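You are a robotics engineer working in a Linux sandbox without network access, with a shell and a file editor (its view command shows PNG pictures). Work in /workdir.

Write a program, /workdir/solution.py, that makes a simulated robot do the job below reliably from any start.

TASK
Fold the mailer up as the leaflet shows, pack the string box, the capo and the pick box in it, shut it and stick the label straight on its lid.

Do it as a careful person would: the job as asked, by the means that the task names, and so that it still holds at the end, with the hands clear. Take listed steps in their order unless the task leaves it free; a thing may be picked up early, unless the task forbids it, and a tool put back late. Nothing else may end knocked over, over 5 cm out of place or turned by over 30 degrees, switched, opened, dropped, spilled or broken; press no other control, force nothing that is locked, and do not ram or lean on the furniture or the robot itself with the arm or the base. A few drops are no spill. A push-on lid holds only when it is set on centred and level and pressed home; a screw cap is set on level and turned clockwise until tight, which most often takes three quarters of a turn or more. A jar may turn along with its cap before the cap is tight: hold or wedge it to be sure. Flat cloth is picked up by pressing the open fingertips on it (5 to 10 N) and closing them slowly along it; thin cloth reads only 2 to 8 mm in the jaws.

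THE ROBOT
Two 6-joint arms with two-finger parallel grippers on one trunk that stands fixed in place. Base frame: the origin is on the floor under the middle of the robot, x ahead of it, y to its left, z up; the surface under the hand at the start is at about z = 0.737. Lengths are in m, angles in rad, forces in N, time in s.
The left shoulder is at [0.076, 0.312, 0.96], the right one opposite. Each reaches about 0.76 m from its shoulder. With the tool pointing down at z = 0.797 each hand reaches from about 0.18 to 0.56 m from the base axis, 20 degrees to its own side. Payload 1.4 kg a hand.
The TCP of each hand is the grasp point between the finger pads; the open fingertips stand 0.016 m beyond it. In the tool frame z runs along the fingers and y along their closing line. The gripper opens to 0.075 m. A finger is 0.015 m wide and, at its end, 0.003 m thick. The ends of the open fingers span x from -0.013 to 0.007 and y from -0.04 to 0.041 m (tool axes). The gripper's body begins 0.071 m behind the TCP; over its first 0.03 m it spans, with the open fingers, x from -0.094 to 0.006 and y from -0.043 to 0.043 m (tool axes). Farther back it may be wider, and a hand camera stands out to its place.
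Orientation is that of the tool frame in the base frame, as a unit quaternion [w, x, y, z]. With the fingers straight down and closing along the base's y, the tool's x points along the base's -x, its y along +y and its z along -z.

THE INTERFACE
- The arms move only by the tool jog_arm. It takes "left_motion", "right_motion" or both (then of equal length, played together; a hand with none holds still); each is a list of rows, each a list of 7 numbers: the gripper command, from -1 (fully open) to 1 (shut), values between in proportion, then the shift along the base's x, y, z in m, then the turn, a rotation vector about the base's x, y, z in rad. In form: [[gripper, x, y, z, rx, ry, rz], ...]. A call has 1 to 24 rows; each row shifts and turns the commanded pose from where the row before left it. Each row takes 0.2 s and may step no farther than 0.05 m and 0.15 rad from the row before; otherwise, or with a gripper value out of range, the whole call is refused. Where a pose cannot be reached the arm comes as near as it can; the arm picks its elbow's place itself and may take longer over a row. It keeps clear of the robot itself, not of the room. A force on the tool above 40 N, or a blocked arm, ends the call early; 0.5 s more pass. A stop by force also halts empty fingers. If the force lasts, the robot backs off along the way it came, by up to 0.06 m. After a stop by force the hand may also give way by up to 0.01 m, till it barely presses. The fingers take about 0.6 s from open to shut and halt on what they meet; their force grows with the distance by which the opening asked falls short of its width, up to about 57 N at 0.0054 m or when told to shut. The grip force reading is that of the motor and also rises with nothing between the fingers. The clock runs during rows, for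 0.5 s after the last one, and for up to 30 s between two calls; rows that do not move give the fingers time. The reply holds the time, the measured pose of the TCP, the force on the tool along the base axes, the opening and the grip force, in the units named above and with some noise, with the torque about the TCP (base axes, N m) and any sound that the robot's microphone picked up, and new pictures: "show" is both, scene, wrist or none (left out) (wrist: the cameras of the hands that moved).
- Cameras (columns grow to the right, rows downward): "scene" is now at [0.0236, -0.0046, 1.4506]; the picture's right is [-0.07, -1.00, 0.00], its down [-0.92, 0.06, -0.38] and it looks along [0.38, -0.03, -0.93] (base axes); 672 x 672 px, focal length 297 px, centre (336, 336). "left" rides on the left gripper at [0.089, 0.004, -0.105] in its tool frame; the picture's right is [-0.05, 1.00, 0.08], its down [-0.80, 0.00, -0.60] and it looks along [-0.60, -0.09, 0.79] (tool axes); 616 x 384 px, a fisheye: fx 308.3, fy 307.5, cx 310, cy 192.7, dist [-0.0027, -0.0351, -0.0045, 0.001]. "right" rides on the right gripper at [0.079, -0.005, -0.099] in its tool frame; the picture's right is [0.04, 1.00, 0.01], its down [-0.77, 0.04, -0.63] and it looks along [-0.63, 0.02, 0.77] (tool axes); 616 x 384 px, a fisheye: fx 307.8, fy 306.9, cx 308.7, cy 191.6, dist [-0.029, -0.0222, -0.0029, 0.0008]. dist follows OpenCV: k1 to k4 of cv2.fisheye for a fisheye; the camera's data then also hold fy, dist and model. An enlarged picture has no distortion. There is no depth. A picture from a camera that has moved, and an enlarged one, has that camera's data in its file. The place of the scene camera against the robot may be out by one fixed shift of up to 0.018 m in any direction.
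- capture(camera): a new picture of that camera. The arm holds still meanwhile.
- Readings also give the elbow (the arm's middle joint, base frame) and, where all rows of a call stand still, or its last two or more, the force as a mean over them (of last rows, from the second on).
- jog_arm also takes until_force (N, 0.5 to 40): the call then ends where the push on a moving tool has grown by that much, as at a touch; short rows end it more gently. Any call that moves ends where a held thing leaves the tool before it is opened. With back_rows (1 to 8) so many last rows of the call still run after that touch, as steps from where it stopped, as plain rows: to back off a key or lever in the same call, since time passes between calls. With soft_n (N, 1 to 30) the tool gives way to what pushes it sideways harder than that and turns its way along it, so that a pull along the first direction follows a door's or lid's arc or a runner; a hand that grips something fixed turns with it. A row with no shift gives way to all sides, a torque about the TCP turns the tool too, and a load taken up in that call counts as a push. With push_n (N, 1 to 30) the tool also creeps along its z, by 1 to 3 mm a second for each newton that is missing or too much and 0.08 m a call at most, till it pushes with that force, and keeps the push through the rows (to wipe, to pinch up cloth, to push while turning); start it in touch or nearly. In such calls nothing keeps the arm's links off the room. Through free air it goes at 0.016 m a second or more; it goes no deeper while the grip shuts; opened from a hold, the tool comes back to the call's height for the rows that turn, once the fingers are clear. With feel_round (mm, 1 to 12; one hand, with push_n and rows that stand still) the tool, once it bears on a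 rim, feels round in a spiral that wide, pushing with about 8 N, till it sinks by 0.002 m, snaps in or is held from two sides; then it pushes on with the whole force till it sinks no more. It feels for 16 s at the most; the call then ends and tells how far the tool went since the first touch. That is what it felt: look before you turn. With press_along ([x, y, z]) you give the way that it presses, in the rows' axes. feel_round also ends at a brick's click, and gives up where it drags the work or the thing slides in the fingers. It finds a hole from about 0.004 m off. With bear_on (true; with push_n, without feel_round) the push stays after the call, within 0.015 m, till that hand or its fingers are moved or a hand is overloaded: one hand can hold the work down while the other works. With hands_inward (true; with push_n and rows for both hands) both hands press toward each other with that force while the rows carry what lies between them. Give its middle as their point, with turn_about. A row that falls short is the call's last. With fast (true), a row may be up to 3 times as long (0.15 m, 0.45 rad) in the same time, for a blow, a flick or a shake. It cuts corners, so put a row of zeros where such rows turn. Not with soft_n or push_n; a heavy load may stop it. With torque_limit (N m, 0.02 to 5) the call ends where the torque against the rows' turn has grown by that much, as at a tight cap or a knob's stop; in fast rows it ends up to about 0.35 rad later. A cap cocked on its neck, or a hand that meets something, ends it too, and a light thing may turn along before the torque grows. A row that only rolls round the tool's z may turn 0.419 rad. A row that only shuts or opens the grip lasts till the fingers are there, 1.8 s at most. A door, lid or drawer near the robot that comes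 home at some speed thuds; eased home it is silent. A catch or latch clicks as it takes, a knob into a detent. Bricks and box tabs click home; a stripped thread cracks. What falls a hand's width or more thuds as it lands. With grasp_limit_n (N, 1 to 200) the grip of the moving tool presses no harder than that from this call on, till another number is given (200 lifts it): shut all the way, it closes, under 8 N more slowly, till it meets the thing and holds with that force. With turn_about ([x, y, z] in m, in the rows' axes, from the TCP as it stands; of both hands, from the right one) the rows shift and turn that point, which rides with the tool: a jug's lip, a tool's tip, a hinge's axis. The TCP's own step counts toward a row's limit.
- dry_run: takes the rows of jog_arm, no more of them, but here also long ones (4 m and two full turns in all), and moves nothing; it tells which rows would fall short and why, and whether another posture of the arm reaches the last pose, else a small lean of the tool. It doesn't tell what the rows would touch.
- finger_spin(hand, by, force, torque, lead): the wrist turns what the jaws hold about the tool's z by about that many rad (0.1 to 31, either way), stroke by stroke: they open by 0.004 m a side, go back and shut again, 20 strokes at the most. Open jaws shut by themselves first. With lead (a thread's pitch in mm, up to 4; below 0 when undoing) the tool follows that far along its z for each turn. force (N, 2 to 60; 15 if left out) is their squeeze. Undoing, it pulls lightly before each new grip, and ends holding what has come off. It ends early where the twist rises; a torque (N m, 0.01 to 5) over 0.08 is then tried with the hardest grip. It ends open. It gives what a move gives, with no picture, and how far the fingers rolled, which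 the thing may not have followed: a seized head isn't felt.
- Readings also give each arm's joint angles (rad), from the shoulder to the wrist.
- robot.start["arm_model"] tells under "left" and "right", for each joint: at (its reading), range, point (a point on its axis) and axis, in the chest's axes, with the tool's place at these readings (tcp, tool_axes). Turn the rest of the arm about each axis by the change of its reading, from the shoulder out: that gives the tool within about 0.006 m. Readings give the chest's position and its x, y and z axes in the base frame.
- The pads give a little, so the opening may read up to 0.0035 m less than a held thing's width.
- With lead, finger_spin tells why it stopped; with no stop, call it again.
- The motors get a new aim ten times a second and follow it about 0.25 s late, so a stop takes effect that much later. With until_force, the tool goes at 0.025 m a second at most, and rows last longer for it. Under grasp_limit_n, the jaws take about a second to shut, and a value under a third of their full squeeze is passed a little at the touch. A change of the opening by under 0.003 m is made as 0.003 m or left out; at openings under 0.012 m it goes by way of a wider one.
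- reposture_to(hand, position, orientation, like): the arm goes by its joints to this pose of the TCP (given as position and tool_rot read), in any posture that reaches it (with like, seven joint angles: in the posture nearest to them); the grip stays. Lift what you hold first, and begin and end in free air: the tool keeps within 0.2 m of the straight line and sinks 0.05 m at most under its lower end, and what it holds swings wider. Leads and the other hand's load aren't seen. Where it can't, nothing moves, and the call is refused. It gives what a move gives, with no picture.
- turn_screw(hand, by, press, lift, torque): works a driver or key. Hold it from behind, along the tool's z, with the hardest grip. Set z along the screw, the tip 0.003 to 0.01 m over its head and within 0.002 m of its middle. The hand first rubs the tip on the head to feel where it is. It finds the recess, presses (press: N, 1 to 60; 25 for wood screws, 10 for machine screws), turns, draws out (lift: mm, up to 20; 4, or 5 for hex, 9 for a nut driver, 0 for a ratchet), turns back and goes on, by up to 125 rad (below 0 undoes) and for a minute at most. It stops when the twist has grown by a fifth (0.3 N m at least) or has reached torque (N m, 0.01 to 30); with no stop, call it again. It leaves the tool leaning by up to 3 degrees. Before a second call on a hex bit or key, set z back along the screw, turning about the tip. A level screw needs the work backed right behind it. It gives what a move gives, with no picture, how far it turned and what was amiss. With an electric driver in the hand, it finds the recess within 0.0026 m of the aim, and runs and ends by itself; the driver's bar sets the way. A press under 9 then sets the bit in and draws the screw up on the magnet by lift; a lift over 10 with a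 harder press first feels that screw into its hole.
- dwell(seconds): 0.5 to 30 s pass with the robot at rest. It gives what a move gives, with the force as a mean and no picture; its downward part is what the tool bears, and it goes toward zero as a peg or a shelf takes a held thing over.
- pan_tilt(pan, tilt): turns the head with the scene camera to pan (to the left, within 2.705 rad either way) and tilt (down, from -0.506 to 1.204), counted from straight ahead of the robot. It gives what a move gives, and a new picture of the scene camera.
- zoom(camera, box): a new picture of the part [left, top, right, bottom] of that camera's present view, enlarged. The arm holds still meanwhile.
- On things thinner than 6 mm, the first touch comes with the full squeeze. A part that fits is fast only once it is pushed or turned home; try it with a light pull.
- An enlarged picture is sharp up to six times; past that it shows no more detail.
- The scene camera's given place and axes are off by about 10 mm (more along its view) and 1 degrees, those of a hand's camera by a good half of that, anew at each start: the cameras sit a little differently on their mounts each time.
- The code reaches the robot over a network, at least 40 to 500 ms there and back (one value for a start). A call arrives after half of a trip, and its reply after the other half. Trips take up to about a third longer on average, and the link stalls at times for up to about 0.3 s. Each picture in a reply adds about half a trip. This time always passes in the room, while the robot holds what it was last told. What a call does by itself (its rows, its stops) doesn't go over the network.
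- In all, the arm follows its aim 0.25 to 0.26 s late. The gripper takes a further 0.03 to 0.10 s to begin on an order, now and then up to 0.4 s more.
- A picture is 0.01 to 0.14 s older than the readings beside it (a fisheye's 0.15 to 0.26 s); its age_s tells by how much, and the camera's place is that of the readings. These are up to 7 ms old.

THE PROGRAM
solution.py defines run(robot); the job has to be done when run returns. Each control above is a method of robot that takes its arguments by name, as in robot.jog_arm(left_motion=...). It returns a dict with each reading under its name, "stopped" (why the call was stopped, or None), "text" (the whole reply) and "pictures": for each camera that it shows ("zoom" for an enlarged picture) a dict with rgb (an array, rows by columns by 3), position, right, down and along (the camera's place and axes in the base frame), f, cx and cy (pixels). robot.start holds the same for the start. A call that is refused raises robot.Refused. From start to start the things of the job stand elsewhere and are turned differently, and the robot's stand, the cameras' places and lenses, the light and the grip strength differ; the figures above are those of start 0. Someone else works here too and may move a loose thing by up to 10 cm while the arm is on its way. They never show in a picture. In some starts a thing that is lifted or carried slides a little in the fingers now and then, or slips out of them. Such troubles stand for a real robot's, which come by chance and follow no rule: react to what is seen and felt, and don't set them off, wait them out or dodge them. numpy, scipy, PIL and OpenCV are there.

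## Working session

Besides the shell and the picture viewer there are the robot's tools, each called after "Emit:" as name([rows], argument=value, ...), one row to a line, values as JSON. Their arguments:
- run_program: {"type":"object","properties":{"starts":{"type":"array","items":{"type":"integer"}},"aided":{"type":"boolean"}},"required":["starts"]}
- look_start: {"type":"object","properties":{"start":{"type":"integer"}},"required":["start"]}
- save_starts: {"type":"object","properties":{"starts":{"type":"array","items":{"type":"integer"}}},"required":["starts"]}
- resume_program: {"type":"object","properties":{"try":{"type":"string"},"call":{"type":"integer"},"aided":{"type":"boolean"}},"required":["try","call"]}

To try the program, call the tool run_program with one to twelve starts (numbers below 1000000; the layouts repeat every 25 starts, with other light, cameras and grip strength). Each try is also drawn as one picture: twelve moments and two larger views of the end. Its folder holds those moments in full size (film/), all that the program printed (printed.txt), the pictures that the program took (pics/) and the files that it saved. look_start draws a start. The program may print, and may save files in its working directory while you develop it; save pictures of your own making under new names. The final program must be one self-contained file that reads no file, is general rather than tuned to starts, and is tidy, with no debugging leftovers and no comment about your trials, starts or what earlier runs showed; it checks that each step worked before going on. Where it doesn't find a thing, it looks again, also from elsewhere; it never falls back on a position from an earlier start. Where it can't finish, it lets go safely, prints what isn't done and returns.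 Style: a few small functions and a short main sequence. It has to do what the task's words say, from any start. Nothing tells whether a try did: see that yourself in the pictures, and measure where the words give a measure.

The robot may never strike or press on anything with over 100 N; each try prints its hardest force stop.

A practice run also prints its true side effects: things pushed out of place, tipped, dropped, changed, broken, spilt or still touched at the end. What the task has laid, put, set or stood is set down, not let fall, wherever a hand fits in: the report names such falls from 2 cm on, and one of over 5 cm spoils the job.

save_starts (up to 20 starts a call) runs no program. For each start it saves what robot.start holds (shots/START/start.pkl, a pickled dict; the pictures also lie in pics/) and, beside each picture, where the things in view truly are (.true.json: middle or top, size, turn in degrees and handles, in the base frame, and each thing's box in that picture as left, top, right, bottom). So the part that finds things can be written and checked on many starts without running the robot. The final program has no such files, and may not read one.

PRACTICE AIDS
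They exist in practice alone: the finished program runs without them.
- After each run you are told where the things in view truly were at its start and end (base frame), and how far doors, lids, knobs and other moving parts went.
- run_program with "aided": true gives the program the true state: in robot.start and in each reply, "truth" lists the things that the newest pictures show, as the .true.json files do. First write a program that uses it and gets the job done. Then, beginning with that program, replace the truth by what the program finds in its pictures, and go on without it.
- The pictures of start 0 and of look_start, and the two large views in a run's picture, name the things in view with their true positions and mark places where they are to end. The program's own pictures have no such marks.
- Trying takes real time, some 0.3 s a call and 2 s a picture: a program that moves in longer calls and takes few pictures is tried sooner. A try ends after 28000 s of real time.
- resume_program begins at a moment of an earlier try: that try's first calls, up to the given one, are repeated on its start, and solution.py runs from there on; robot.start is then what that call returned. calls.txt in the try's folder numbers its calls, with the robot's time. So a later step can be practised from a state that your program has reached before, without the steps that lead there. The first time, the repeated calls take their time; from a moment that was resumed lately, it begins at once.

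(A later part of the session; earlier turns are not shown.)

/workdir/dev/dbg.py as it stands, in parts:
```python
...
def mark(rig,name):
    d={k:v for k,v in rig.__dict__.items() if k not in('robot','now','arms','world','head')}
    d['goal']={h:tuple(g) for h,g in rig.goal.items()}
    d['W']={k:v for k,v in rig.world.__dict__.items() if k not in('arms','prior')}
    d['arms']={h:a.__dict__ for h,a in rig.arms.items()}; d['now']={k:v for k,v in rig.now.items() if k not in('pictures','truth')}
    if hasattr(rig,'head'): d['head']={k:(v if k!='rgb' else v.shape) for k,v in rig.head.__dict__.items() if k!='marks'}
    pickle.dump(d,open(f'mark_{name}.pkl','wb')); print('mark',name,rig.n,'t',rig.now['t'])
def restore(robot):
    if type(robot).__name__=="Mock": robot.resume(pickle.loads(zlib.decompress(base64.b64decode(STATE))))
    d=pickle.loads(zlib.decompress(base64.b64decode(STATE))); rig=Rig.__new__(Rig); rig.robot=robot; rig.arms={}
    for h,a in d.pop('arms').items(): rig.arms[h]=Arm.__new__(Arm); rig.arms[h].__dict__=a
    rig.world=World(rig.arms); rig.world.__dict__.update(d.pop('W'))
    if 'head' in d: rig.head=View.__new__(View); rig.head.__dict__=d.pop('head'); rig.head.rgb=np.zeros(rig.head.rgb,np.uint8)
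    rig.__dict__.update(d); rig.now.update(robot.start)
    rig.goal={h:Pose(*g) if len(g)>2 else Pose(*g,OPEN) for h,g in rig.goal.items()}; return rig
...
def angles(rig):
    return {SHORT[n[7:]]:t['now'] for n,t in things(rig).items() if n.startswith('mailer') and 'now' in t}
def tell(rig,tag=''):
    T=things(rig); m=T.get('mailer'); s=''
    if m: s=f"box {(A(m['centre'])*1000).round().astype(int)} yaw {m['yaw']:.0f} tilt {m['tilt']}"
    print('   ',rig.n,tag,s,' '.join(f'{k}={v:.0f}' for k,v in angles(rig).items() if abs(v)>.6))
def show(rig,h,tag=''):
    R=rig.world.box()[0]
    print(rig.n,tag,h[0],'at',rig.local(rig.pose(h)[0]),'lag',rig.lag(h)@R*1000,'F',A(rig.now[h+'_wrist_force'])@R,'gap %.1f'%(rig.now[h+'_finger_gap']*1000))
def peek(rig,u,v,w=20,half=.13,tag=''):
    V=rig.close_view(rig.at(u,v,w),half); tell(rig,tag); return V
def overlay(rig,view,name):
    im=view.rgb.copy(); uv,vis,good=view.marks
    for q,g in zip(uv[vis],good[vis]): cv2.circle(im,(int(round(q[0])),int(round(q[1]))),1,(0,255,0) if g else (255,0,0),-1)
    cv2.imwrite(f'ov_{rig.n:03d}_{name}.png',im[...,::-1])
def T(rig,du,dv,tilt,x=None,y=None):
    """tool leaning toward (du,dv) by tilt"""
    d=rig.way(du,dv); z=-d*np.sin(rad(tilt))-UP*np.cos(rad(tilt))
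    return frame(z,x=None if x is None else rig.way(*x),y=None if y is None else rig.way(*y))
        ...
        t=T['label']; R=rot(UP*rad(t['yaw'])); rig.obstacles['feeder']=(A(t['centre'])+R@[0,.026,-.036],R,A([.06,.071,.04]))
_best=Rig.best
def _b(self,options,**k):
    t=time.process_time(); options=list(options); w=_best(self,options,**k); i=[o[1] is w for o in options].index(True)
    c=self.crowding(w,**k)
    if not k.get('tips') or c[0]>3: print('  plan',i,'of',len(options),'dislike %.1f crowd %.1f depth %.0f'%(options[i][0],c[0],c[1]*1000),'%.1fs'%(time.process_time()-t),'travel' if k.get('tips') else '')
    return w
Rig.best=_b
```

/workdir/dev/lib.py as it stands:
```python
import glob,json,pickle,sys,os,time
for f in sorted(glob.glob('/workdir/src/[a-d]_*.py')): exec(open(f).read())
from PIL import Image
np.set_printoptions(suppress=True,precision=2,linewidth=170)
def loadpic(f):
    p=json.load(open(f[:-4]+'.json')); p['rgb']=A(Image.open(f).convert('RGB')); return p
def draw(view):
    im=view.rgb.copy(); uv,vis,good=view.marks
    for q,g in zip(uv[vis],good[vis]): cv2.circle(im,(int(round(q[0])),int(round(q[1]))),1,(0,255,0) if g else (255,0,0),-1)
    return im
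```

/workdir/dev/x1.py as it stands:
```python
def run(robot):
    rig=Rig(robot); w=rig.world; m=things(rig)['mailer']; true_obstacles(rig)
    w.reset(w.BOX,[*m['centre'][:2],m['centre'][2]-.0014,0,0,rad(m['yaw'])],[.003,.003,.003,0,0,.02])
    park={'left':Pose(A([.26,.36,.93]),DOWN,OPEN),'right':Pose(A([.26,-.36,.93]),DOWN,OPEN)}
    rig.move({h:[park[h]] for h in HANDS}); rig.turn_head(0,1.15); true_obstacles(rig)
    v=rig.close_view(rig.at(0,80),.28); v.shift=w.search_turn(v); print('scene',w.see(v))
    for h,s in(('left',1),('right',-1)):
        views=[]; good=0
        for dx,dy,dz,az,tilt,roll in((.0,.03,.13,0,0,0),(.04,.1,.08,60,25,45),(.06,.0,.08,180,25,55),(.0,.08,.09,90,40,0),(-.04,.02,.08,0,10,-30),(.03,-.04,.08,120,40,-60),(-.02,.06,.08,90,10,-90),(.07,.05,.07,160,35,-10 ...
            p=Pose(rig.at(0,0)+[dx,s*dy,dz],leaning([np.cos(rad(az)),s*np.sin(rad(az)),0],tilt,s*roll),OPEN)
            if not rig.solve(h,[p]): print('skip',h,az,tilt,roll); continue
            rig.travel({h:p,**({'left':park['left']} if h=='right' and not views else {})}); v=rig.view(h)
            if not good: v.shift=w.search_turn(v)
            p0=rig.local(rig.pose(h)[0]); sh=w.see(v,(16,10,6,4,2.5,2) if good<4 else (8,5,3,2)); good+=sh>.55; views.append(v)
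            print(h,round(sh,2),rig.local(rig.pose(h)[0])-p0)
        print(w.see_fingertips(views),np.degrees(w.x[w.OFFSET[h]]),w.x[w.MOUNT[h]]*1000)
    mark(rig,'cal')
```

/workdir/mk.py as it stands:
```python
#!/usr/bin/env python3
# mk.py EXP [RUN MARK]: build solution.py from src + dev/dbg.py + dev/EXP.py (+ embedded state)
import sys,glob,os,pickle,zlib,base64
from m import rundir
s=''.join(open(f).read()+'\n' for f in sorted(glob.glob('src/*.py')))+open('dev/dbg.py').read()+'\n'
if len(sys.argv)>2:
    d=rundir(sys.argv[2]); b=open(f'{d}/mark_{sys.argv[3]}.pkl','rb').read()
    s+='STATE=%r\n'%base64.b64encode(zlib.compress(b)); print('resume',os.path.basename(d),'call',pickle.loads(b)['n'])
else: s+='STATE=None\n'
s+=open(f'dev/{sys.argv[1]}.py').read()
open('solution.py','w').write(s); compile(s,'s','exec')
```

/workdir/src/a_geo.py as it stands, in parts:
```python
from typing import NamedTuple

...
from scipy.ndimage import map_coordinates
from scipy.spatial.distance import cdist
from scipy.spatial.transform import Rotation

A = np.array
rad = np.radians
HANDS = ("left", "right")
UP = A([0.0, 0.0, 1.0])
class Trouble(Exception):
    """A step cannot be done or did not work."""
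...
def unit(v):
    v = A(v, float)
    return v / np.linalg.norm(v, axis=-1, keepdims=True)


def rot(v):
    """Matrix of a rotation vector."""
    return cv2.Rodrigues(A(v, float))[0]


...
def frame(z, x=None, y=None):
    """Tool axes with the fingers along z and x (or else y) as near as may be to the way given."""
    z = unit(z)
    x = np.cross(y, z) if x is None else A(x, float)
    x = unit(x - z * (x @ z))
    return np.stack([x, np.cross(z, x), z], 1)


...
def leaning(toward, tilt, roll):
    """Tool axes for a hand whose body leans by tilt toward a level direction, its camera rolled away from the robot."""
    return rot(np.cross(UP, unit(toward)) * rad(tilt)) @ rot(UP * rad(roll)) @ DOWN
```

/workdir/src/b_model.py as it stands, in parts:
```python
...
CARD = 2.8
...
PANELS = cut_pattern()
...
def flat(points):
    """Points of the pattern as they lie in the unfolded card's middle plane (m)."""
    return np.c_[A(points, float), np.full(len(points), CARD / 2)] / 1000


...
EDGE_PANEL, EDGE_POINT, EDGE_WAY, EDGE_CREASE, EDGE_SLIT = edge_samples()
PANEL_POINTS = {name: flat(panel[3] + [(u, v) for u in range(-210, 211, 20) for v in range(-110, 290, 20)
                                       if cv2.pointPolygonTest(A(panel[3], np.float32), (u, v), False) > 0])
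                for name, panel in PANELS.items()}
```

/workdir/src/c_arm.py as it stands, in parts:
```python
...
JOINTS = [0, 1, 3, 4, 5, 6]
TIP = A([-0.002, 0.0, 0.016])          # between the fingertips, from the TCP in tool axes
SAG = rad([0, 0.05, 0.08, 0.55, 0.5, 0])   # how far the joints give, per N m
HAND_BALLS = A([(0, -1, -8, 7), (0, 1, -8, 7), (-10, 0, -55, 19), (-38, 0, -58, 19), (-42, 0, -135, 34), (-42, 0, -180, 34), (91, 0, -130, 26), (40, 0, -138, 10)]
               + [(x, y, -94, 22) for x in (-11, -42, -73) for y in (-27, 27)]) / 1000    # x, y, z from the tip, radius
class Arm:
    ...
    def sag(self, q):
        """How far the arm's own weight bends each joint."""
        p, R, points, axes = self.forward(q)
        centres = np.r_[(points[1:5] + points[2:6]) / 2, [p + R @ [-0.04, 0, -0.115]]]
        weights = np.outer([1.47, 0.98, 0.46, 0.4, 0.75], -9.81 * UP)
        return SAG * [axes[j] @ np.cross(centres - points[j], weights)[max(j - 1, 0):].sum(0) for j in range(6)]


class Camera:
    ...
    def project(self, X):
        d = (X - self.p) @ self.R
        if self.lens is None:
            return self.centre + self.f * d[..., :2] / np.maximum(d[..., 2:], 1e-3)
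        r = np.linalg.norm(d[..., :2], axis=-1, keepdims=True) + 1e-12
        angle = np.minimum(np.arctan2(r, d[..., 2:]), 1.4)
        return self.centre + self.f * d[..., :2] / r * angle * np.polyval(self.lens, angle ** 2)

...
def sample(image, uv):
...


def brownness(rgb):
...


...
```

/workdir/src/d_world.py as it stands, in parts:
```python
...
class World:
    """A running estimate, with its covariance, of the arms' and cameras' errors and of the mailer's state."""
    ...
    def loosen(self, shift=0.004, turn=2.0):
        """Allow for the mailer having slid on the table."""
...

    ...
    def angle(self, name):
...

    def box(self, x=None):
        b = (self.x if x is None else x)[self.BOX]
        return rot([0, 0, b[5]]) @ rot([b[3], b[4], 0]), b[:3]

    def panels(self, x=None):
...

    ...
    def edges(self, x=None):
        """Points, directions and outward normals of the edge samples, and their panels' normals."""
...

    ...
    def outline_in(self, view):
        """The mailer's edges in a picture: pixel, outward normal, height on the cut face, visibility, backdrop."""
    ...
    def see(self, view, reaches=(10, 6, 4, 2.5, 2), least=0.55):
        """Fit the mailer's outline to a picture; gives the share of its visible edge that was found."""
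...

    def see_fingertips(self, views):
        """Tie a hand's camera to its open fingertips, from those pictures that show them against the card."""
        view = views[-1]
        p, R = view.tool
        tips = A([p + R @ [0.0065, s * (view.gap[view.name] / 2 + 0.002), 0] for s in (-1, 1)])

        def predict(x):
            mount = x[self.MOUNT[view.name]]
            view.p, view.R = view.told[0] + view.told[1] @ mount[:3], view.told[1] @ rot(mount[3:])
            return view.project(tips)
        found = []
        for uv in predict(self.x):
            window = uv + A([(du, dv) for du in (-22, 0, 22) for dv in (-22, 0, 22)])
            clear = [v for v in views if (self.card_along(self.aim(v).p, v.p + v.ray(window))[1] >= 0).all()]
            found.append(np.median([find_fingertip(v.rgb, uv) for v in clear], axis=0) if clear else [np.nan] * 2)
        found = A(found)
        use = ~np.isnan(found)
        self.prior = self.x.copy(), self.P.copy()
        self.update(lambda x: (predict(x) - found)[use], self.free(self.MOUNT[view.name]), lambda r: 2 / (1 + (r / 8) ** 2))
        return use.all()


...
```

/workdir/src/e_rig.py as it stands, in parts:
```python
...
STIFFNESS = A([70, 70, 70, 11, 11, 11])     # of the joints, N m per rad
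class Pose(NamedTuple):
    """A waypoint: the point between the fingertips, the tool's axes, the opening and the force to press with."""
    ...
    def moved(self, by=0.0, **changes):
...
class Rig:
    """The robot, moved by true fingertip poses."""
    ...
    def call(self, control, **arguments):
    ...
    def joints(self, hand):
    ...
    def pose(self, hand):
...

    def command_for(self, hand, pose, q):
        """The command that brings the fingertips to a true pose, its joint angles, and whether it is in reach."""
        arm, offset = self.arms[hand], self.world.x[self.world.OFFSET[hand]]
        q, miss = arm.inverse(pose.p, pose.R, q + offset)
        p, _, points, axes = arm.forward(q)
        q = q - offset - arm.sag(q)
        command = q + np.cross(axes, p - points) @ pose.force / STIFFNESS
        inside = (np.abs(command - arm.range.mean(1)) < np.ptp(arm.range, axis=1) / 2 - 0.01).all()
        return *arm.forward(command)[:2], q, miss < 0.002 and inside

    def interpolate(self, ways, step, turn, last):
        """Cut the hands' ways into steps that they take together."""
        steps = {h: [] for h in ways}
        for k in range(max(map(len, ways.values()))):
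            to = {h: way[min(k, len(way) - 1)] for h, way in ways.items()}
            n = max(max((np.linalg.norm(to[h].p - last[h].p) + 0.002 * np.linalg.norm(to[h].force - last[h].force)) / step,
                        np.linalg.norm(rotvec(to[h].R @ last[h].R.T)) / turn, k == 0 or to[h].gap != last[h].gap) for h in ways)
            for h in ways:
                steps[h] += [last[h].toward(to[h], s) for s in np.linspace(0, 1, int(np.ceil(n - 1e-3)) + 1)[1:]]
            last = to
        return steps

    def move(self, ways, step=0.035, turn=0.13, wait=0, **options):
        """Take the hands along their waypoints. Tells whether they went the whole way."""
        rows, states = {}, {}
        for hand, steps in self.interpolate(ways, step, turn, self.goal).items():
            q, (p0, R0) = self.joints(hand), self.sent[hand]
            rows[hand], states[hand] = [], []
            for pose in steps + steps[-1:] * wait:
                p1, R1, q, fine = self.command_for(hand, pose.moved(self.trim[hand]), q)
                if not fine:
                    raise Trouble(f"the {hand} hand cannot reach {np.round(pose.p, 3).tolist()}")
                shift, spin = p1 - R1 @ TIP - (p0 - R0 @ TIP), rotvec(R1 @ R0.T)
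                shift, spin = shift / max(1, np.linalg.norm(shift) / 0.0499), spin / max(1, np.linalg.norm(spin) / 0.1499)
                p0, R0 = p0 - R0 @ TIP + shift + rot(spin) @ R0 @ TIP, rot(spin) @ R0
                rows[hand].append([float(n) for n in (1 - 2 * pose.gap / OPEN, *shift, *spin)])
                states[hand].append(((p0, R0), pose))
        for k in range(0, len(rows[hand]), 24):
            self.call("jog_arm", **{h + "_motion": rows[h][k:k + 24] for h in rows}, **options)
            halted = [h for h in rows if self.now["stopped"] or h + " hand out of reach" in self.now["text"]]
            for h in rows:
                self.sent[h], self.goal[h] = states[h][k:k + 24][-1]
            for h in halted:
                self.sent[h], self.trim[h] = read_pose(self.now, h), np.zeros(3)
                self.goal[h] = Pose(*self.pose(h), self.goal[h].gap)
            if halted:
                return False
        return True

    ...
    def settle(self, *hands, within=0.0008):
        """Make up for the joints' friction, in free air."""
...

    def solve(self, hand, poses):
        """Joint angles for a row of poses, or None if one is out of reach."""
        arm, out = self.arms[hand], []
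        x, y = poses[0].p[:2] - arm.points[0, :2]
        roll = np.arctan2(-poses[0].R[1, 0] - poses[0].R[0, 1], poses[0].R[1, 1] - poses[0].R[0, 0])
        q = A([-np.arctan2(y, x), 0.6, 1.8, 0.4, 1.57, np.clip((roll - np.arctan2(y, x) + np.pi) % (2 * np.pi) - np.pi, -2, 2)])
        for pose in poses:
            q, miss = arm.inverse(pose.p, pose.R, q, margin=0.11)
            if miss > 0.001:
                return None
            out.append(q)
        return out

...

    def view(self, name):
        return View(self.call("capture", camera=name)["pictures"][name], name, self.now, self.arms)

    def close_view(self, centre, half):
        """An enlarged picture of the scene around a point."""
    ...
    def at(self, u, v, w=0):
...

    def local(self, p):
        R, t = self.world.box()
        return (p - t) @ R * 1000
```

```bash
cd /workdir && python3 - <<'E'
import re
def sub(path,a,b,new):
    s=open(path).read(); i=s.index(a); j=s.index(b,i) if b else len(s); open(path,'w').write(s[:i]+new+s[j:])
s=open('src/a_geo.py').read()
s=s.replace('from scipy.spatial.distance import cdist\n','from scipy.spatial import cKDTree\n')
s=s.replace('''    """Matrix of a rotation vector."""
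    return cv2.Rodrigues(A(v, float))[0]
''','''    """Matrix of a rotation vector, or matrices of many."""
    v = A(v, float)
    return cv2.Rodrigues(v)[0] if v.ndim == 1 else Rotation.from_rotvec(v.reshape(-1, 3)).as_matrix().reshape(*v.shape, 3)
''')
open('src/a_geo.py','w').write(s)
sub('src/b_model.py','PANEL_POINTS =',None,'''PANEL_POINTS = {name: np.r_[EDGE_POINT[EDGE_PANEL == k][::2],
                            flat(panel[3] + [(u, v) for u in range(-210, 211, 10) for v in range(-110, 290, 10)
                                             if cv2.pointPolygonTest(A(panel[3], np.float32), (u, v), False) > 0])]
                for k, (name, panel) in enumerate(PANELS.items())}
''')
sub('src/c_arm.py','HAND_BALLS =','    def sag','''# Balls that cover a hand: x, y, z from the fingertips and radius (mm). The first two are the fingertips.
FINGER_BALLS = [(x, s * y, z, r) for x, y, z, r in (
    (0, 1, -4, 4), (1, 3, -17, 5), (-13, 3, -18, 5), (-1, 6, -34, 8), (-17, 6, -34, 7), (-31, 6, -36, 7),
    (-5, 10, -57, 12), (-28, 10, -57, 12), (-51, 10, -59, 12)) for s in (1, -1)]
HAND_BALLS = A(FINGER_BALLS + [(x, y, -94, 22) for x in (-11, -42, -73) for y in (-27, 27)] + [
    (-42, 0, -135, 34), (-42, 0, -180, 34), (91, 0, -130, 26), (40, 0, -138, 10)]) / 1000
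BALL_SPREAD = np.sign(HAND_BALLS[:, 1]) * np.r_[np.full(len(FINGER_BALLS), 0.5), np.full(10, 0.22)]
RADII = np.r_[HAND_BALLS[:, 3], np.full(11, 0.038), 0.045, 0.045]


class Arm:
    """Kinematics of one arm, for one pose or many. Its poses are those of the point between the fingertips."""

    UPRIGHT = A([0, 0, 0, 0, np.pi / 2, 0])

    def __init__(self, start, hand):
        m, chest = start["arm_model"][hand], A(start["chest position"])
        self.at, self.range = A(m["at"])[JOINTS], A(m["range"])[JOINTS]
        self.points, self.axes = A(m["point"])[JOINTS] + chest, unit(A(m["axis"])[JOINTS])
        self.R = Rotation.from_matrix(A(m["tool_axes"]).T).as_matrix()
        self.p = A(m["tcp"]) + chest + self.R @ TIP
        self.p, self.R, self.points, self.axes = self.forward(self.UPRIGHT)
        self.at = self.UPRIGHT

    def forward(self, q):
        """Tip, tool axes, and a point and the axis of every joint."""
        turns = rot(self.axes * (q - self.at)[..., None])
        R, t, points, axes = np.eye(3) + 0 * turns[..., 0, :, :], np.zeros(3), [], []
        for j, (c, a) in enumerate(zip(self.points, self.axes)):
            points.append(R @ c + t)
            axes.append(R @ a)
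            R = R @ turns[..., j, :, :]
            t = points[-1] - R @ c
        return R @ self.p + t, R @ self.R, np.stack(points, -2), np.stack(axes, -2)

    def inverse(self, p, R):
        """Joint angles for a pose, whether or not the joints can turn that far."""
        base, shoulder, elbow, pitch = self.points[:4]
        centre = A([*self.points[5, :2], self.points[4, 2]])
        x, y, z = np.moveaxis(p - R @ (self.p - centre) - base, -1, 0)
        swing = np.arctan2(y, x)
        M = rot(-swing[..., None] * UP) @ R
        dip = np.arctan2(M[..., 0, 2], M[..., 2, 2]) % (2 * np.pi)
        upper, fore, wrist, foot = (complex(d[2], d[0]) for d in (elbow - shoulder, pitch - elbow, centre - pitch, shoulder - base))
        span = z + 1j * np.hypot(x, y) - foot - wrist * np.exp(1j * dip)
        bend = np.arccos(np.clip((np.abs(span) ** 2 - abs(upper) ** 2 - abs(fore) ** 2) / (2 * abs(upper * fore)), -1, 1))
        bend = np.where(bend > 0.15, bend - np.angle(fore / upper), 0)
        lift = np.angle(span / (upper + fore * np.exp(1j * bend)))
        turns = [swing, lift, bend, dip - lift - bend, -np.arcsin(np.clip(M[..., 1, 2], -1, 1)), np.arctan2(M[..., 1, 0], M[..., 1, 1])]
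        return self.UPRIGHT + np.stack(turns, -1) * np.sign(self.axes.sum(1))

    def slack(self, q):
        """How far the joints are from the ends of their ranges."""
        return np.minimum(q - self.range[:, 0], self.range[:, 1] - q).min(-1)

    def balls(self, q, gap):
        """Centres of the balls that cover the hand and the arm."""
        p, R, points, _ = self.forward(q)
        hand = HAND_BALLS[:, :3] + np.multiply.outer(gap, BALL_SPREAD)[..., None] * [0, 1, 0]
        links = [np.linspace(points[..., j, :], points[..., j + 1, :], n, axis=-2) for j, n in ((1, 5), (2, 7))]
        return np.concatenate([p[..., None, :] + hand @ np.swapaxes(R, -1, -2), *links, points[..., 4:5, :]], -2)

''')
sub('src/e_rig.py','        q, miss = arm.inverse(pose.p, pose.R, q + offset)','    def interpolate','''        q = arm.inverse(pose.p, pose.R)
        p, _, points, axes = arm.forward(q)
        q += np.cross(axes, p - points) @ pose.force / STIFFNESS - offset - arm.sag(q)
        if arm.slack(q) < -0.03:
            raise Trouble(f"the {hand} hand cannot reach {np.round(pose.p, 3).tolist()}")
        return arm.forward(np.clip(q, arm.range[:, 0] + 0.01, arm.range[:, 1] - 0.01))[:2]

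''')
s=open('src/e_rig.py').read()
s=s.replace('''    def command_for(self, hand, pose, q):
        """The command that brings the fingertips to a true pose, its joint angles, and whether it is in reach."""''','''    def command_for(self, hand, pose):
        """The command that brings the fingertips to a true pose and makes them press as wanted."""''')
s=s.replace('''            q, (p0, R0) = self.joints(hand), self.sent[hand]
''','''            p0, R0 = self.sent[hand]
''').replace('''                p1, R1, q, fine = self.command_for(hand, pose.moved(self.trim[hand]), q)
                if not fine:
                    raise Trouble(f"the {hand} hand cannot reach {np.round(pose.p, 3).tolist()}")
''','''                p1, R1 = self.command_for(hand, pose.moved(self.trim[hand]))
''')
open('src/e_rig.py','w').write(s)
sub('src/e_rig.py','    def solve(','    def view(','''    def rate(self, hand, options, handled, tips):
        """Cost, least room and ball centres of a hand's options (dislike, waypoints), leaving the other arm out."""
        arm, first = self.arms[hand], 0 if tips else 2
        p, R, gap = (A([[pose[k] for pose in way] for _, way in options]) for k in range(3))
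        q = arm.inverse(p, R)
        slack, centres = arm.slack(q - self.world.x[self.world.OFFSET[hand]]).min(1), arm.balls(q, gap)
        c, r = centres[:, :, first:], RADII[first:]
        room = (c[..., 2] - r - self.at(0, 0)[2]).min(2) + 0.015
        for middle, axes, half in self.obstacles.values():
            beyond = np.abs((centres - middle) @ axes) - half
            room = np.minimum(room, (np.linalg.norm(np.maximum(beyond, 0), axis=3) + np.minimum(beyond.max(3), 0) - RADII).min(2))
        card = np.concatenate([PANEL_POINTS[n] @ R.T + t for n, (R, t) in self.world.panels().items() if n not in handled])
        near = (cKDTree(card).query(c, distance_upper_bound=0.06)[0] - r).min(2)
        cost = A([o[0] for o in options]) + short(room, 0.02, 0.006).max(1) + short(near, 0.008, 0.005).sum(1) + short(slack, 0.2, 0.1)
        return np.where(slack > 0.04, cost, np.inf), room.min(1), centres

    def best(self, options, handled=(), tips=False):
        """Of each hand's options (dislike, waypoints) those that together are least disliked and least crowded."""
        rated = {h: self.rate(h, options[h], handled, tips) if h in options else
                 (np.zeros(1), np.ones(1), self.arms[h].balls(self.arms[h].inverse(*self.pose(h)), self.goal[h].gap)[None, None])
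                 for h in HANDS}
        n = np.arange(max(r[2].shape[1] for r in rated.values()))
        (cost_l, room_l, left), (cost_r, room_r, right) = ((c, m, b[:, np.minimum(n, b.shape[1] - 1)]) for c, m, b in rated.values())
        least, choice = np.inf, None
        for i in np.argsort(cost_l):
            rivals = np.flatnonzero(cost_l[i] + cost_r < least)
            if not len(rivals):
                break
            a, b = left[i], right[rivals]
            apart = np.sqrt(np.abs((b ** 2).sum(3)[..., None] + (a ** 2).sum(2)[:, None] - 2 * b @ a.swapaxes(1, 2)))
            apart = (apart - RADII - RADII[:, None]).min((1, 2, 3))
            cost = cost_l[i] + cost_r[rivals] + short(apart, 0.04, 0.006)
            if cost.min() < least:
                j = rivals[cost.argmin()]
                least, choice, room = cost.min(), dict(left=i, right=j), min(room_l[i], room_r[j], apart[cost.argmin()])
        if choice is None or room < -0.003:
            raise Trouble("the arms have no room for this move")
        self.verdict = least, room, choice
        return {h: options[h][choice[h]][1] for h in options}

    def travel(self, targets):
        """Take the hands to these poses through free air."""
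        def ways(hand):
            arm, a, b = self.arms[hand], self.goal[hand], targets[hand]
            q0, q1 = arm.inverse(a.p, a.R), arm.inverse(b.p, b.R)
            for lift, aside, fold_in in product((0, 0.07, 0.15, 0.25, 0.4, 0.6), (0, 0.15, 0.35), (0, 0.5, 1)):
                detour = A([-aside, -lift * (1 + fold_in), lift * fold_in * 1.2, 0, 0, 0])
                q = q0 + np.outer([0, 0, 0.15, 0.3, 0.5, 0.7, 0.85, 1, 1], q1 - q0) + np.outer([0.5, *[1] * 7, 0.5], detour)
                q = np.clip(q, arm.range[:, 0] + 0.13, arm.range[:, 1] - 0.13)
                yield 4 * np.abs(detour).sum(), [Pose(p, R, b.gap) for p, R in zip(*arm.forward(q)[:2])] + [b]
        if not self.move(self.best({h: list(ways(h)) for h in targets}, tips=True), step=0.045, turn=0.145):
            raise Trouble("an arm was stopped on its way")

''')
s=open('src/a_geo.py').read()
s=s.replace('from typing','from itertools import product\nfrom typing').replace('def rot(v):','''def short(value, wanted, scale):
    """A cost for falling short of what is wanted."""
    return (np.maximum(wanted - value, 0) / scale) ** 2


def rot(v):''')
open('src/a_geo.py','w').write(s)
E
python3 - <<'E'
exec(open('/workdir/dev/lib.py').read())
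st=pickle.load(open(f'/workdir/shots/11/start.pkl','rb'))
for h in HANDS:
    arm=Arm(st,h); q=np.random.uniform([-1,0,.8,-1,.3,-2],[1,1.2,2,1.4,2.8,2],(1000,6)); p,R,_,_=arm.forward(q)
    t=time.time(); q1=arm.inverse(p,R); print(time.time()-t, np.abs(q1-q).max(), np.abs(arm.forward(q1)[0]-p).max()); print(arm.inverse(p[0],R[0]),q[0], arm.balls(q,np.zeros(1000)).shape,arm.balls(q[0],0.).shape,RADII.shape)
E
```

```text
0.0005071163177490234 0.00043861742013828753 8.332035383129544e-05
[-0.81  0.76  1.86  0.54  1.45 -1.68] [-0.81  0.76  1.86  0.54  1.45 -1.68] (1000, 41, 3) (41, 3) (41,)
0.00036025047302246094 0.0011120338261176865 0.00011953578864232206
[0.57 1.02 1.85 0.38 1.27 1.1 ] [0.57 1.02 1.85 0.38 1.27 1.1 ] (1000, 41, 3) (41, 3) (41,)
```

```bash
cd /workdir && python3 - <<'E'
s=open('dev/dbg.py').read()
s=s.replace("    rig.world=World(rig.arms);","    for a in rig.arms.values(): a.p,a.R,a.points,a.axes=a.forward(a.UPRIGHT); a.at=a.UPRIGHT\n    rig.world=World(rig.arms);")
i=s.index('_best=Rig.best')
s=s[:i]+'''_best=Rig.best
def describe(rig,P):
    R=rig.world.box()[0].T@P.R; b=-R[:,2]
    return f"{rig.local(P.p).round().astype(int)} tilt {np.degrees(np.arccos(b[2])):.0f}@{np.degrees(np.arctan2(b[1],b[0])):.0f} cam@{np.degrees(np.arctan2(R[1,0],R[0,0])):.0f}"
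def _b(self,options,*a,**k):
    t=time.process_time(); w=_best(self,options,*a,**k); c,room,ch=self.verdict
    if not k.get('tips') or c>8: print('  plan cost %.1f room %.0f'%(c,room*1000),'%.1fs'%(time.process_time()-t),'travel' if k.get('tips') else ' | '.join(f'{h[0]} d{options[h][ch[h]][0]:.1f} '+describe(self,w[h][0]) for h in w))
    return w
Rig.best=_b
'''
open('dev/dbg.py','w').write(s)
s=open('dev/x1.py').read()
s=s.replace("not rig.solve(h,[p])","rig.arms[h].slack(rig.arms[h].inverse(p.p,p.R))<.1")
open('dev/x1.py','w').write(s)
E
cat > src/f_fold.py <<'E'
# ---------------------------------------------------------------- handling card

SIDE = {"left": -1, "right": 1}
OTHER = {"left": "right", "right": "left"}
LEANS = [(tilt, leaning([np.cos(toward), np.sin(toward), 0], tilt, roll)) for tilt in (0, 15, 30, 45)
         for toward in rad(np.arange(0, 360 if tilt else 1, 30)) for roll in range(-120, 121, 30)]


class Hinge:
    """Places and tool axes about a point of a crease as it lies now (mm, degrees; 0 is unfolded)."""

    def __init__(self, rig, name, place):
        parent, (u, v), (a, b), _ = PANELS[name]
        R, t = rig.world.panels()[parent]
        self.point = t + R @ A([place if a else u, v if a else place, CARD / 2]) / 1000
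        self.axis, self.flat = R @ [a, b, 0], R @ [-b, a, 0]

    def along(self, angle):
        return rot(self.axis * rad(angle)) @ self.flat

    def at(self, radius, angle, ahead=0.0):
        return self.point + (self.along(angle) * radius + self.along(angle + 90) * ahead) / 1000

    def tool(self, angle, lean, camera):
        """The hand stands out at this angle, closes across the crease, leans along it and has its camera that way."""
        return frame(-self.along(angle) - self.axis * np.tan(rad(lean)), x=self.axis * camera)


def pin_options(rig, spots):
    """Ways for a hand to hold the card down at one of these spots (dislike, u, v)."""
    return [(dislike + (tilt / 35) ** 2, [Pose(p, R)]) for dislike, u, v in spots for p in [rig.at(u, v, CARD)] for tilt, R in LEANS]


def above(pose, height=0.015):
    return pose.moved(UP * height, force=np.zeros(3))


def press_down(rig, poses, force):
    """Touch the card first and only then bear on it, so that it does not slide."""
    rig.move({h: [above(p, 0.004), above(p, -0.003), p.moved(force=-force * UP)] for h, p in poses.items()}, step=0.008)


def let_up(rig, *hands):
    rig.move({h: [above(rig.goal[h], 0), above(rig.goal[h], 0.025)] for h in hands}, step=0.015)


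def slide(rig, shift, turn):
    """Carry the flat blank over the table under both hands."""
    R0, t0 = rig.world.box()
    motion = [(rot(UP * turn * s), t0 + shift * s) for s in np.linspace(0, 1, 5)]
    options = {h: [] for h in HANDS}
    for hand, (u, v) in product(HANDS, [(-125, 0), (125, 0), (-70, -88), (70, -88), (-70, 88), (70, 88), (0, -88), (0, 140)]):
        track = [t + R @ R0 @ A([u, v, CARD]) / 1000 for R, t in motion]
        dislike = 3 + SIDE[hand] * (track[2] - motion[2][1])[1] / 0.04
        options[hand] += [(dislike + (tilt / 25) ** 2, [Pose(p, R) for p in track]) for tilt, R in LEANS[::2] if dislike < 3]
    ways = rig.best(options, handled=list(PANELS)[1:])
    rig.travel({h: above(way[0]) for h, way in ways.items()})
    press_down(rig, {h: way[0] for h, way in ways.items()}, 5)
    rig.move({h: [b.moved(force=2.5 * unit(b.p - a.p + 1e-9) - 5 * UP) for a, b in zip(way, way[1:])] + [way[-1].moved(force=-5 * UP)]
              for h, way in ways.items()}, step=0.012)
    let_up(rig, *HANDS)
    rig.world.x[rig.world.BOX] += [*shift, 0, 0, turn]
    rig.world.loosen(0.01, 4)


def prise_way(hinge, radius, tilt, lean, camera, rise=40):
    """One finger's pad presses on a flat panel's cut edge and takes it up by friction."""
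    def pose(r, angle, height, inward=0.0, down=0.0):
        R = hinge.tool(90 - max(tilt - angle, 2), lean, camera)
        finger = R[:, 1] * np.sign(R[:, 1] @ hinge.flat) * 0.025
        corner = 6 * abs(np.sin(rad(lean)))
        return Pose(hinge.at(r, angle) + UP * (height + corner - CARD / 2) / 1000 - finger, R, 0.05, -inward * hinge.along(angle) - down * UP)
    return [pose(radius + 7, 0, 22), pose(radius + 3.5, 0, 4), pose(radius + 3.5, 0, -2), pose(radius + 3.5, 0, -1, 0, 1.5),
            pose(radius - 1, 0, -1, 5, 1.5)] + [pose(radius - 1, np.degrees(rise * s / radius), -1, 5) for s in (0.25, 0.5, 0.75, 1)]


def prise(rig, hand, way):
    rig.move({hand: way[:2]})
    rig.settle(hand, within=0.0012)
    rig.move({hand: way[2:]}, step=0.004)


def sweep_way(hinge, radius, depth, angles, tilt, lean, camera):
    """Shut fingers push a panel round its crease, first by its edge and then by its face."""
    R = hinge.tool(90 - tilt, lean, camera)

    def pose(angle, off):
        slope = max(angle, 90 - tilt)
        return Pose(hinge.at(radius, angle) - (hinge.along(slope) * depth + hinge.along(slope + 90) * off) / 1000, R)
    return [pose(angles[0], 14)] + [pose(a, 3) for a in angles]
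E
cat > dev/x6.py <<'E'
def look(rig,tag=''):
    w=rig.world; v=rig.close_view(rig.at(0,60),.27); s=w.see(v); overlay(rig,v,'s'); tell(rig,tag); print('      seen %.2f'%s,w.x[w.BOX][:3]*1000,np.degrees(w.x[w.BOX][5]).round(1))
def run(robot):
    rig=restore(robot); w=rig.world; L,R=HANDS
    slide(rig,A([.03,-.06,0]),rad(0)); look(rig,'slid')
    h=L; opts=[]
    for u,lean,cam,tilt in product((-30,-50),(0,-15,-30),(1,-1),(20,14)):
        H=Hinge(rig,'front',u)
        opts.append(((lean/25)**2+(20-tilt)/6,prise_way(H,55,tilt,-lean,cam)+sweep_way(H,55,10,[14,30,50,70,90,110,130,150],tilt+5,-lean,cam)))
    ways=rig.best({h:opts,OTHER[h]:pin_options(rig,[(abs(u+40)/80,u,v) for u in(-20,10,40,70) for v in(20,45)])},handled=['front','fearL','fearR'])
    pin=ways[R][0]; way=ways[L]
    rig.travel({R:above(pin),L:way[0]}); press_down(rig,{R:pin},13); show(rig,R,'pin')
    v=rig.view(L); w.loosen(); print(w.see(v),w.x[w.BOX]*1000); overlay(rig,v,'l')
    prise(rig,L,way[:9]); show(rig,L,'prised'); peek(rig,0,-60,0,.12,'held')
    rig.move({L:[way[8].moved(rig.way(0,-1,.3)*.025,force=np.zeros(3)),way[9].moved(UP*.01,gap=.0),way[9]]},step=.015); peek(rig,0,-60,0,.12,'free')
    mark(rig,'prised')
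    for k in(13,15,17):
        rig.move({L:way[10 if k==13 else k-1:k+1]},step=.012); show(rig,L,k); peek(rig,0,-60,0,.12,'push')
    rig.call('dwell',seconds=4); peek(rig,0,-60,0,.12,'held')
    rig.move({L:way[16:11:-1]},step=.02); peek(rig,0,-60,0,.12,'free')
    mark(rig,'front')
E
./mk.py x6 022_start13 cal && python3 dev/mock.py 13
```

```text
resume 022_start13 call 31
  plan cost -0.2 room 19 0.2s l d-0.1 [-125    0    3] tilt 0@-180 cam@151 | r d-0.1 [125   0   3] tilt 0@-180 cam@-149
    36 slid box [399  83 751] yaw -89 tilt 0 
      seen 0.09 [426.6  18.4 751.1] -90.5
  plan cost 2.3 room 19 1.0s l d1.4 [-50 -99  30] tilt 20@-138 cam@176 | r d0.8 [10 45  3] tilt 15@1 cam@-60
38 pin r at [ 35.5  22.1 -52.8] lag [-0. -0.  0.] F [ 0.3 -0.4 -0.8] gap 0.0
0.04 [  426.6    18.4   751.1     0.      0.  -1580. ]
41 prised l at [-49.1 -55.7  37.4] lag [0. 0. 0.] F [-1.1 -0.6 -0.9] gap 50.0
    42 held box [399  83 751] yaw -89 tilt 0 
    44 free box [399  83 751] yaw -89 tilt 0 
mark prised 44 t 22.9
45 13 l at [-49.9 -79.8  42.6] lag [-0. -0.  0.] F [-1.1 -0.6 -0.9] gap 0.0
    46 push box [399  83 751] yaw -89 tilt 0 
47 15 l at [-49.9 -48.9  44.7] lag [-0. -0.  0.] F [-1.1 -0.6 -0.9] gap 0.0
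    48 push box [399  83 751] yaw -89 tilt 0 
49 17 l at [-49.9 -24.   26.5] lag [-0. -0.  0.] F [-1.1 -0.6 -0.9] gap 0.0
    50 push box [399  83 751] yaw -89 tilt 0 
    52 held box [399  83 751] yaw -89 tilt 0 
    54 free box [399  83 751] yaw -89 tilt 0 
mark front 54 t 28.9
mock calls 23 t 28.9
```

Emit:
resume_program(try="022_start13", call=31, aided=true)

```text
start 13: the program ran to its end; ended at 89 s after 23 calls; force stops 0; side effects: pa mailer is still touched; picture: runs/023_start13/film.png
truly, at the start (base frame, m): mailer middle [0.399, 0.083, 0.751], turned -89.0 degrees; string box middle [0.335, 0.376, 0.764], turned -79.0 degrees; mailer inside top [0.403, 0.083, 0.753], turned -89.0 degrees; capo middle [0.419, 0.398, 0.765], turned -76.0 degrees; pick box middle [0.491, 0.401, 0.765], turned -145.0 degrees; label middle [0.572, -0.274, 0.825], turned -74.0 degrees; mailer right front ear middle [0.313, -0.04, 0.751], turned to -0.0 degrees (shut 90.0, open 0.0); mailer left inner wall middle [0.397, 0.27, 0.751], turned to 0.0 degrees (shut 90.0, open 0.0); mailer left wall top middle [0.398, 0.24, 0.751], turned to 0.0 degrees (shut 90.0, open 0.0); mailer front wall middle [0.31, 0.082, 0.751], turned to 0.0 degrees (shut 90.0, open 0.0); mailer left front ear middle [0.31, 0.204, 0.751], turned to -0.0 degrees (shut 90.0, open 0.0); mailer left outer wall middle [0.398, 0.209, 0.751], turned to 0.0 degrees (shut 90.0, open 0.0); spares tray middle [0.419, 0.398, 0.755], turned -76.0 degrees; mailer right outer wall middle [0.4, -0.043, 0.751], turned to 0.0 degrees (shut 90.0, open 0.0); mailer right wall top middle [0.401, -0.074, 0.751], turned to 0.0 degrees (shut 90.0, open 0.0); mailer right inner wall middle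 [0.401, -0.104, 0.751], turned to 0.0 degrees (shut 90.0, open 0.0)
truly, at the end (base frame, m): mailer middle [0.419, 0.044, 0.751], turned -89.0 degrees; string box middle [0.335, 0.376, 0.764], turned -79.0 degrees; mailer inside top [0.423, 0.044, 0.753], turned -89.0 degrees; capo middle [0.419, 0.398, 0.765], turned -76.0 degrees; pick box middle [0.491, 0.401, 0.765], turned -145.0 degrees; label middle [0.572, -0.274, 0.825], turned -74.0 degrees; mailer back wall middle [0.508, 0.045, 0.751], turned to 0.0 degrees (shut 90.0, open 0.0); mailer front wall middle [0.33, 0.042, 0.751], turned to -0.0 degrees (shut 90.0, open 0.0); mailer right back ear middle [0.509, -0.077, 0.751], turned to 0.0 degrees (shut 90.0, open 0.0); mailer left front ear middle [0.329, 0.164, 0.751], turned to 0.0 degrees (shut 90.0, open 0.0); mailer right outer wall middle [0.421, -0.082, 0.751], turned to 0.0 degrees (shut 90.0, open 0.0); mailer lid middle [0.595, 0.047, 0.751], turned to -0.0 degrees (shut 90.0, open 0.0); mailer right wall top middle [0.421, -0.113, 0.751], turned to 0.1 degrees (shut 90.0, open 0.0); mailer left outer wall middle [0.417, 0.17, 0.751], turned to 0.0 degrees (shut 90.0, open 0.0); mailer right lid wing middle [0.599, -0.06, 0.751], turned to 0.0 degrees (shut 90.0, open 0.0); mailer left wall top middle [0.416, 0.201, 0.751], turned to 0.1 degrees (shut 90.0, open 0.0)
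truly, parts that move: mailer right front ear turns from 90 (shut) to 0 (open) degrees: -0 at the start, -0 to -0 on the way, 0 at the end; mailer left inner wall turns from 90 (shut) to 0 (open) degrees: 0 at the start, 0 to 0 on the way, -0 at the end; mailer left wall top turns from 90 (shut) to 0 (open) degrees: 0 at the start, 0 to 0.1 on the way, 0.1 at the end; mailer front wall turns from 90 (shut) to 0 (open) degrees: 0 at the start, 0 to 0 on the way, -0 at the end; mailer left front ear turns from 90 (shut) to 0 (open) degrees: -0 at the start, -0 to -0 on the way, 0 at the end; mailer left outer wall turns from 90 (shut) to 0 (open) degrees: 0 at the start, 0 to 0 on the way, 0 at the end; mailer right outer wall turns from 90 (shut) to 0 (open) degrees: 0 at the start, 0 to 0 on the way, 0 at the end; mailer right wall top turns from 90 (shut) to 0 (open) degrees: 0 at the start, 0 to 0.1 on the way, 0.1 at the end
  plan cost -0.2 room 19 0.2s l d-0.1 [-125    0    3] tilt 0@-180 cam@151 | r d-0.1 [125   0   3] tilt 0@-180 cam@-149
    36 slid box [419  44 751] yaw -89 tilt 0 
      seen 0.01 [426.6  18.4 751.1] -90.5
  plan cost 2.3 room 19 1.0s l d1.4 [-50 -99  30] tilt 20@-138 cam@176 | r d0.8 [10 45  3] tilt 15@1 cam@-60
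38 pin r at [12.7 43.3 -1.8] lag [ 23.8 -20.6 -52.5] F [ 0.5 -0.5 12.2] gap 0.0
0.963963963963964 [  414.2    36.5   751.2     0.      0.  -1574.9]
41 prised l at [-32.5 -43.6  36. ] lag [1.1 0.7 1.3] F [-0.8 -0.8  0.4] gap 49.9
    42 held box [419  44 751] yaw -89 tilt 0 
    44 free box [419  44 751] yaw -89 tilt 0 
mark prised 44 t 75.6
45 13 l at [-32.5 -67.4  40.6] lag [0.2 0.4 2. ] F [ 0.  -0.5 -0.5] gap 0.0
    46 push box [419  44 751] yaw -89 tilt 0 
47 15 l at [-32.6 -36.4  45.8] lag [ 0.5  0.3 -1.2] F [-1.  -0.7  0.8] gap 0.0
    48 push box [419  44 751] yaw -89 tilt 0 
49 17 l at [-33.3 -13.4  26.7] lag [ 1.3  2.2 -0.3] F [-1.2 -1.1  0.8] gap 0.0
    50 push box [419  44 751] yaw -89 tilt 0 
    52 held box [419  44 751] yaw -89 tilt 0 
    54 free box [419  44 751] yaw -89 tilt 0 
mark front 54 t 89.0
```

```bash
cd /workdir && python3 - <<'E'
s=open('src/d_world.py').read()
s=s.replace('''    def see_fingertips(self''','''    def search_box(self, view, far, turn):
        """Move the mailer on the table to where its outline best fits a picture."""
        _, _, _, visible, behind = self.outline_in(view)
        use = visible & ~EDGE_CREASE & (behind < 0)
        X, _, out, _ = (a[use] for a in self.edges())
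        brown, middle = cv2.GaussianBlur(brownness(view.rgb), (0, 0), 2), self.box()[1]
        shifts = A([(x, y, 0) for x, y in product(np.arange(-far, far + 1e-6, 0.004), repeat=2)])
        options = []
        for yaw in rad(np.arange(-turn, turn + 1, 2)):
            inner, outer = (sample(brown, view.project((X + out * side - middle) @ rot(UP * yaw).T + middle + shifts[:, None]))
                            for side in (-0.005, 0.005))
            score = np.clip(inner - outer, -0.1, 0.35).sum(1)
            options.append((score.max(), *shifts[score.argmax()], 0, 0, yaw))
        self.x[self.BOX] += max(options)[1:]
        self.loosen(0.01, 3)

    def see_fingertips(self''')
open('src/d_world.py','w').write(s)
s=open('src/e_rig.py').read()
s=s.replace('''    def local(self, p):''','''    def follow(self, way, box):
        """Waypoints that were laid out for the mailer's earlier place, taken along to where it is now."""
        R, t = self.world.box()
        turn = R @ box[0].T
        return [Pose(t + turn @ (pose.p - box[1]), turn @ pose.R, pose.gap, turn @ pose.force) for pose in way]

    def local(self, p):''')
open('src/e_rig.py','w').write(s)
s=open('src/d_world.py').read()
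s=s.replace("return rot([0, 0, b[5]]) @ rot([b[3], b[4], 0]), b[:3]","return rot([0, 0, b[5]]) @ rot([b[3], b[4], 0]), b[:3].copy()")
open('src/d_world.py','w').write(s)
s=open('dev/x6.py').read()
s=s.replace("s=w.see(v);","w.search_box(v,.036,8); s=w.see(v);")
s=s.replace("v=rig.view(L); w.loosen();","box=w.box(); v=rig.view(L); w.loosen();").replace("    prise(rig","    way=rig.follow(way,box); prise(rig")
s=s.replace("[.03,-.06,0]","[.04,-.07,0]")
open('dev/x6.py','w').write(s)
E
./mk.py x6 022_start13 cal && python3 dev/mock.py 13 | tail -1
```

```text
resume 022_start13 call 31
mock calls 23 t 29.099999999999994
```

Emit:
resume_program(try="022_start13", call=31, aided=true)

```text
start 13: the program ran to its end; ended at 92 s after 25 calls; force stops 0; side effects: pa mailer is still touched; picture: runs/024_start13/film.png
truly, at the start (base frame, m): mailer middle [0.399, 0.083, 0.751], turned -89.0 degrees; string box middle [0.335, 0.376, 0.764], turned -79.0 degrees; mailer inside top [0.403, 0.083, 0.753], turned -89.0 degrees; capo middle [0.419, 0.398, 0.765], turned -76.0 degrees; pick box middle [0.491, 0.401, 0.765], turned -145.0 degrees; label middle [0.572, -0.274, 0.825], turned -74.0 degrees; mailer right front ear middle [0.313, -0.04, 0.751], turned to -0.0 degrees (shut 90.0, open 0.0); mailer left inner wall middle [0.397, 0.27, 0.751], turned to 0.0 degrees (shut 90.0, open 0.0); mailer left wall top middle [0.398, 0.24, 0.751], turned to 0.0 degrees (shut 90.0, open 0.0); mailer front wall middle [0.31, 0.082, 0.751], turned to 0.0 degrees (shut 90.0, open 0.0); mailer left front ear middle [0.31, 0.204, 0.751], turned to -0.0 degrees (shut 90.0, open 0.0); mailer left outer wall middle [0.398, 0.209, 0.751], turned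 to 0.0 degrees (shut 90.0, open 0.0); spares tray middle [0.419, 0.398, 0.755], turned -76.0 degrees; mailer right outer wall middle [0.4, -0.043, 0.751], turned to 0.0 degrees (shut 90.0, open 0.0); mailer right wall top middle [0.401, -0.074, 0.751], turned to 0.0 degrees (shut 90.0, open 0.0); mailer right inner wall middle [0.401, -0.104, 0.751], turned to 0.0 degrees (shut 90.0, open 0.0)
truly, at the end (base frame, m): mailer middle [0.427, 0.04, 0.751], turned -90.0 degrees; string box middle [0.335, 0.376, 0.764], turned -79.0 degrees; mailer inside top [0.431, 0.04, 0.753], turned -90.0 degrees; capo middle [0.419, 0.398, 0.765], turned -76.0 degrees; pick box middle [0.491, 0.401, 0.765], turned -145.0 degrees; label middle [0.572, -0.274, 0.825], turned -74.0 degrees; mailer back wall middle [0.516, 0.04, 0.751], turned to 0.0 degrees (shut 90.0, open 0.0); mailer front wall middle [0.338, 0.04, 0.752], turned to 0.9 degrees (shut 90.0, open 0.0); mailer left front ear middle [0.339, 0.162, 0.751], turned to 0.0 degrees (shut 90.0, open 0.0); mailer right back ear middle [0.514, -0.083, 0.751], turned to 0.0 degrees (shut 90.0, open 0.0); mailer right outer wall middle [0.426, -0.086, 0.751], turned to 0.1 degrees (shut 90.0, open 0.0); mailer lid middle [0.603, 0.039, 0.751], turned to -0.0 degrees (shut 90.0, open 0.0); mailer left outer wall middle [0.427, 0.166, 0.751], turned to 0.0 degrees (shut 90.0, open 0.0); mailer right wall top middle [0.426, -0.117, 0.751], turned to 0.1 degrees (shut 90.0, open 0.0); mailer left back ear middle [0.515, 0.162, 0.751], turned to 0.1 degrees (shut 90.0, open 0.0); mailer left wall top middle [0.427, 0.197, 0.751], turned to 0.1 degrees (shut 90.0, open 0.0)
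truly, parts that move: mailer right front ear turns from 90 (shut) to 0 (open) degrees: -0 at the start, -0 to -0 on the way, 0 at the end; mailer left inner wall turns from 90 (shut) to 0 (open) degrees: 0 at the start, 0 to 0 on the way, -0 at the end; mailer left wall top turns from 90 (shut) to 0 (open) degrees: 0 at the start, 0 to 0.1 on the way, 0.1 at the end; mailer front wall turns from 90 (shut) to 0 (open) degrees: 0 at the start, 0 to 0.9 on the way, 0.9 at the end; mailer left front ear turns from 90 (shut) to 0 (open) degrees: -0 at the start, -0 to -0 on the way, 0 at the end; mailer left outer wall turns from 90 (shut) to 0 (open) degrees: 0 at the start, 0 to 0 on the way, 0 at the end; mailer right outer wall turns from 90 (shut) to 0 (open) degrees: 0 at the start, 0 to 0.1 on the way, 0.1 at the end; mailer right wall top turns from 90 (shut) to 0 (open) degrees: 0 at the start, 0 to 0.1 on the way, 0.1 at the end
  plan cost -0.2 room 19 0.2s l d-0.1 [-125    0    3] tilt 0@-180 cam@151 | r d-0.1 [125   0   3] tilt 0@-180 cam@-149
    36 slid box [424  39 751] yaw -89 tilt 0 
      seen 0.88 [420.2  34.5 751.1] -90.0
  plan cost 2.3 room 19 1.0s l d1.4 [-50 -99  30] tilt 20@-138 cam@176 | r d0.8 [10 45  3] tilt 15@0 cam@-61
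38 pin r at [12.4 44.5 -1.7] lag [ 25.2 -21.7 -53.9] F [ 0.2 -0.7 12. ] gap 0.0
0.9859154929577465 [  419.3    34.3   751.2     0.      0.  -1572.9]
43 prised l at [-46.9 -55.3  38.3] lag [-1.4  0.7  1. ] F [0.8 2.1 0.5] gap 49.9
    44 held box [427  40 751] yaw -90 tilt 0 front=1
    46 free box [427  40 751] yaw -90 tilt 0 front=1
mark prised 46 t 77.9
47 13 l at [-50.5 -80.9  43.5] lag [0.8 2.1 0.5] F [-1.7 -1.7  0.7] gap 0.0
    48 push box [427  40 751] yaw -90 tilt 0 front=1
49 15 l at [-49.2 -47.9  47.4] lag [-0.4 -0.  -1.3] F [ 0.2 -0.6  1.2] gap 0.0
    50 push box [427  40 751] yaw -90 tilt 0 front=1
51 17 l at [-50.3 -24.4  27.9] lag [ 0.7  1.4 -0. ] F [-0.8 -0.6  0.3] gap 0.0
    52 push box [427  40 751] yaw -90 tilt 0 front=1
    54 held box [427  40 751] yaw -90 tilt 0 front=1
    56 free box [427  40 751] yaw -90 tilt 0 front=1
mark front 56 t 91.2
```

```bash
cd /workdir && ls runs/024_start13 runs/024_start13/pics runs/024_start13/film; python3 m.py last 500 3 './ov*' 'film/*0[5-8]*'
```

```text
runs/024_start13:
calls.txt
film
film.png
mark_front.pkl
mark_prised.pkl
ov_036_s.png
ov_039_l.png
pics
printed.txt
solution.py

runs/024_start13/film:
00_48s.png
01_54s.png
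02_54s.png
03_59s.png
04_65s.png
05_71s.png
06_71s.png
07_78s.png
08_84s.png
09_89s.png
10_89s.png
11_92s.png

runs/024_start13/pics:
040_right.json
040_right.png
047_zoom.json
047_zoom.png
051_left.json
051_left.png
057_zoom.json
057_zoom.png
060_zoom.json
060_zoom.png
062_zoom.json
062_zoom.png
064_zoom.json
064_zoom.png
067_zoom.json
067_zoom.png
070_zoom.json
070_zoom.png
072_zoom.json
072_zoom.png
runs/024_start13 6 (1500, 812)
```

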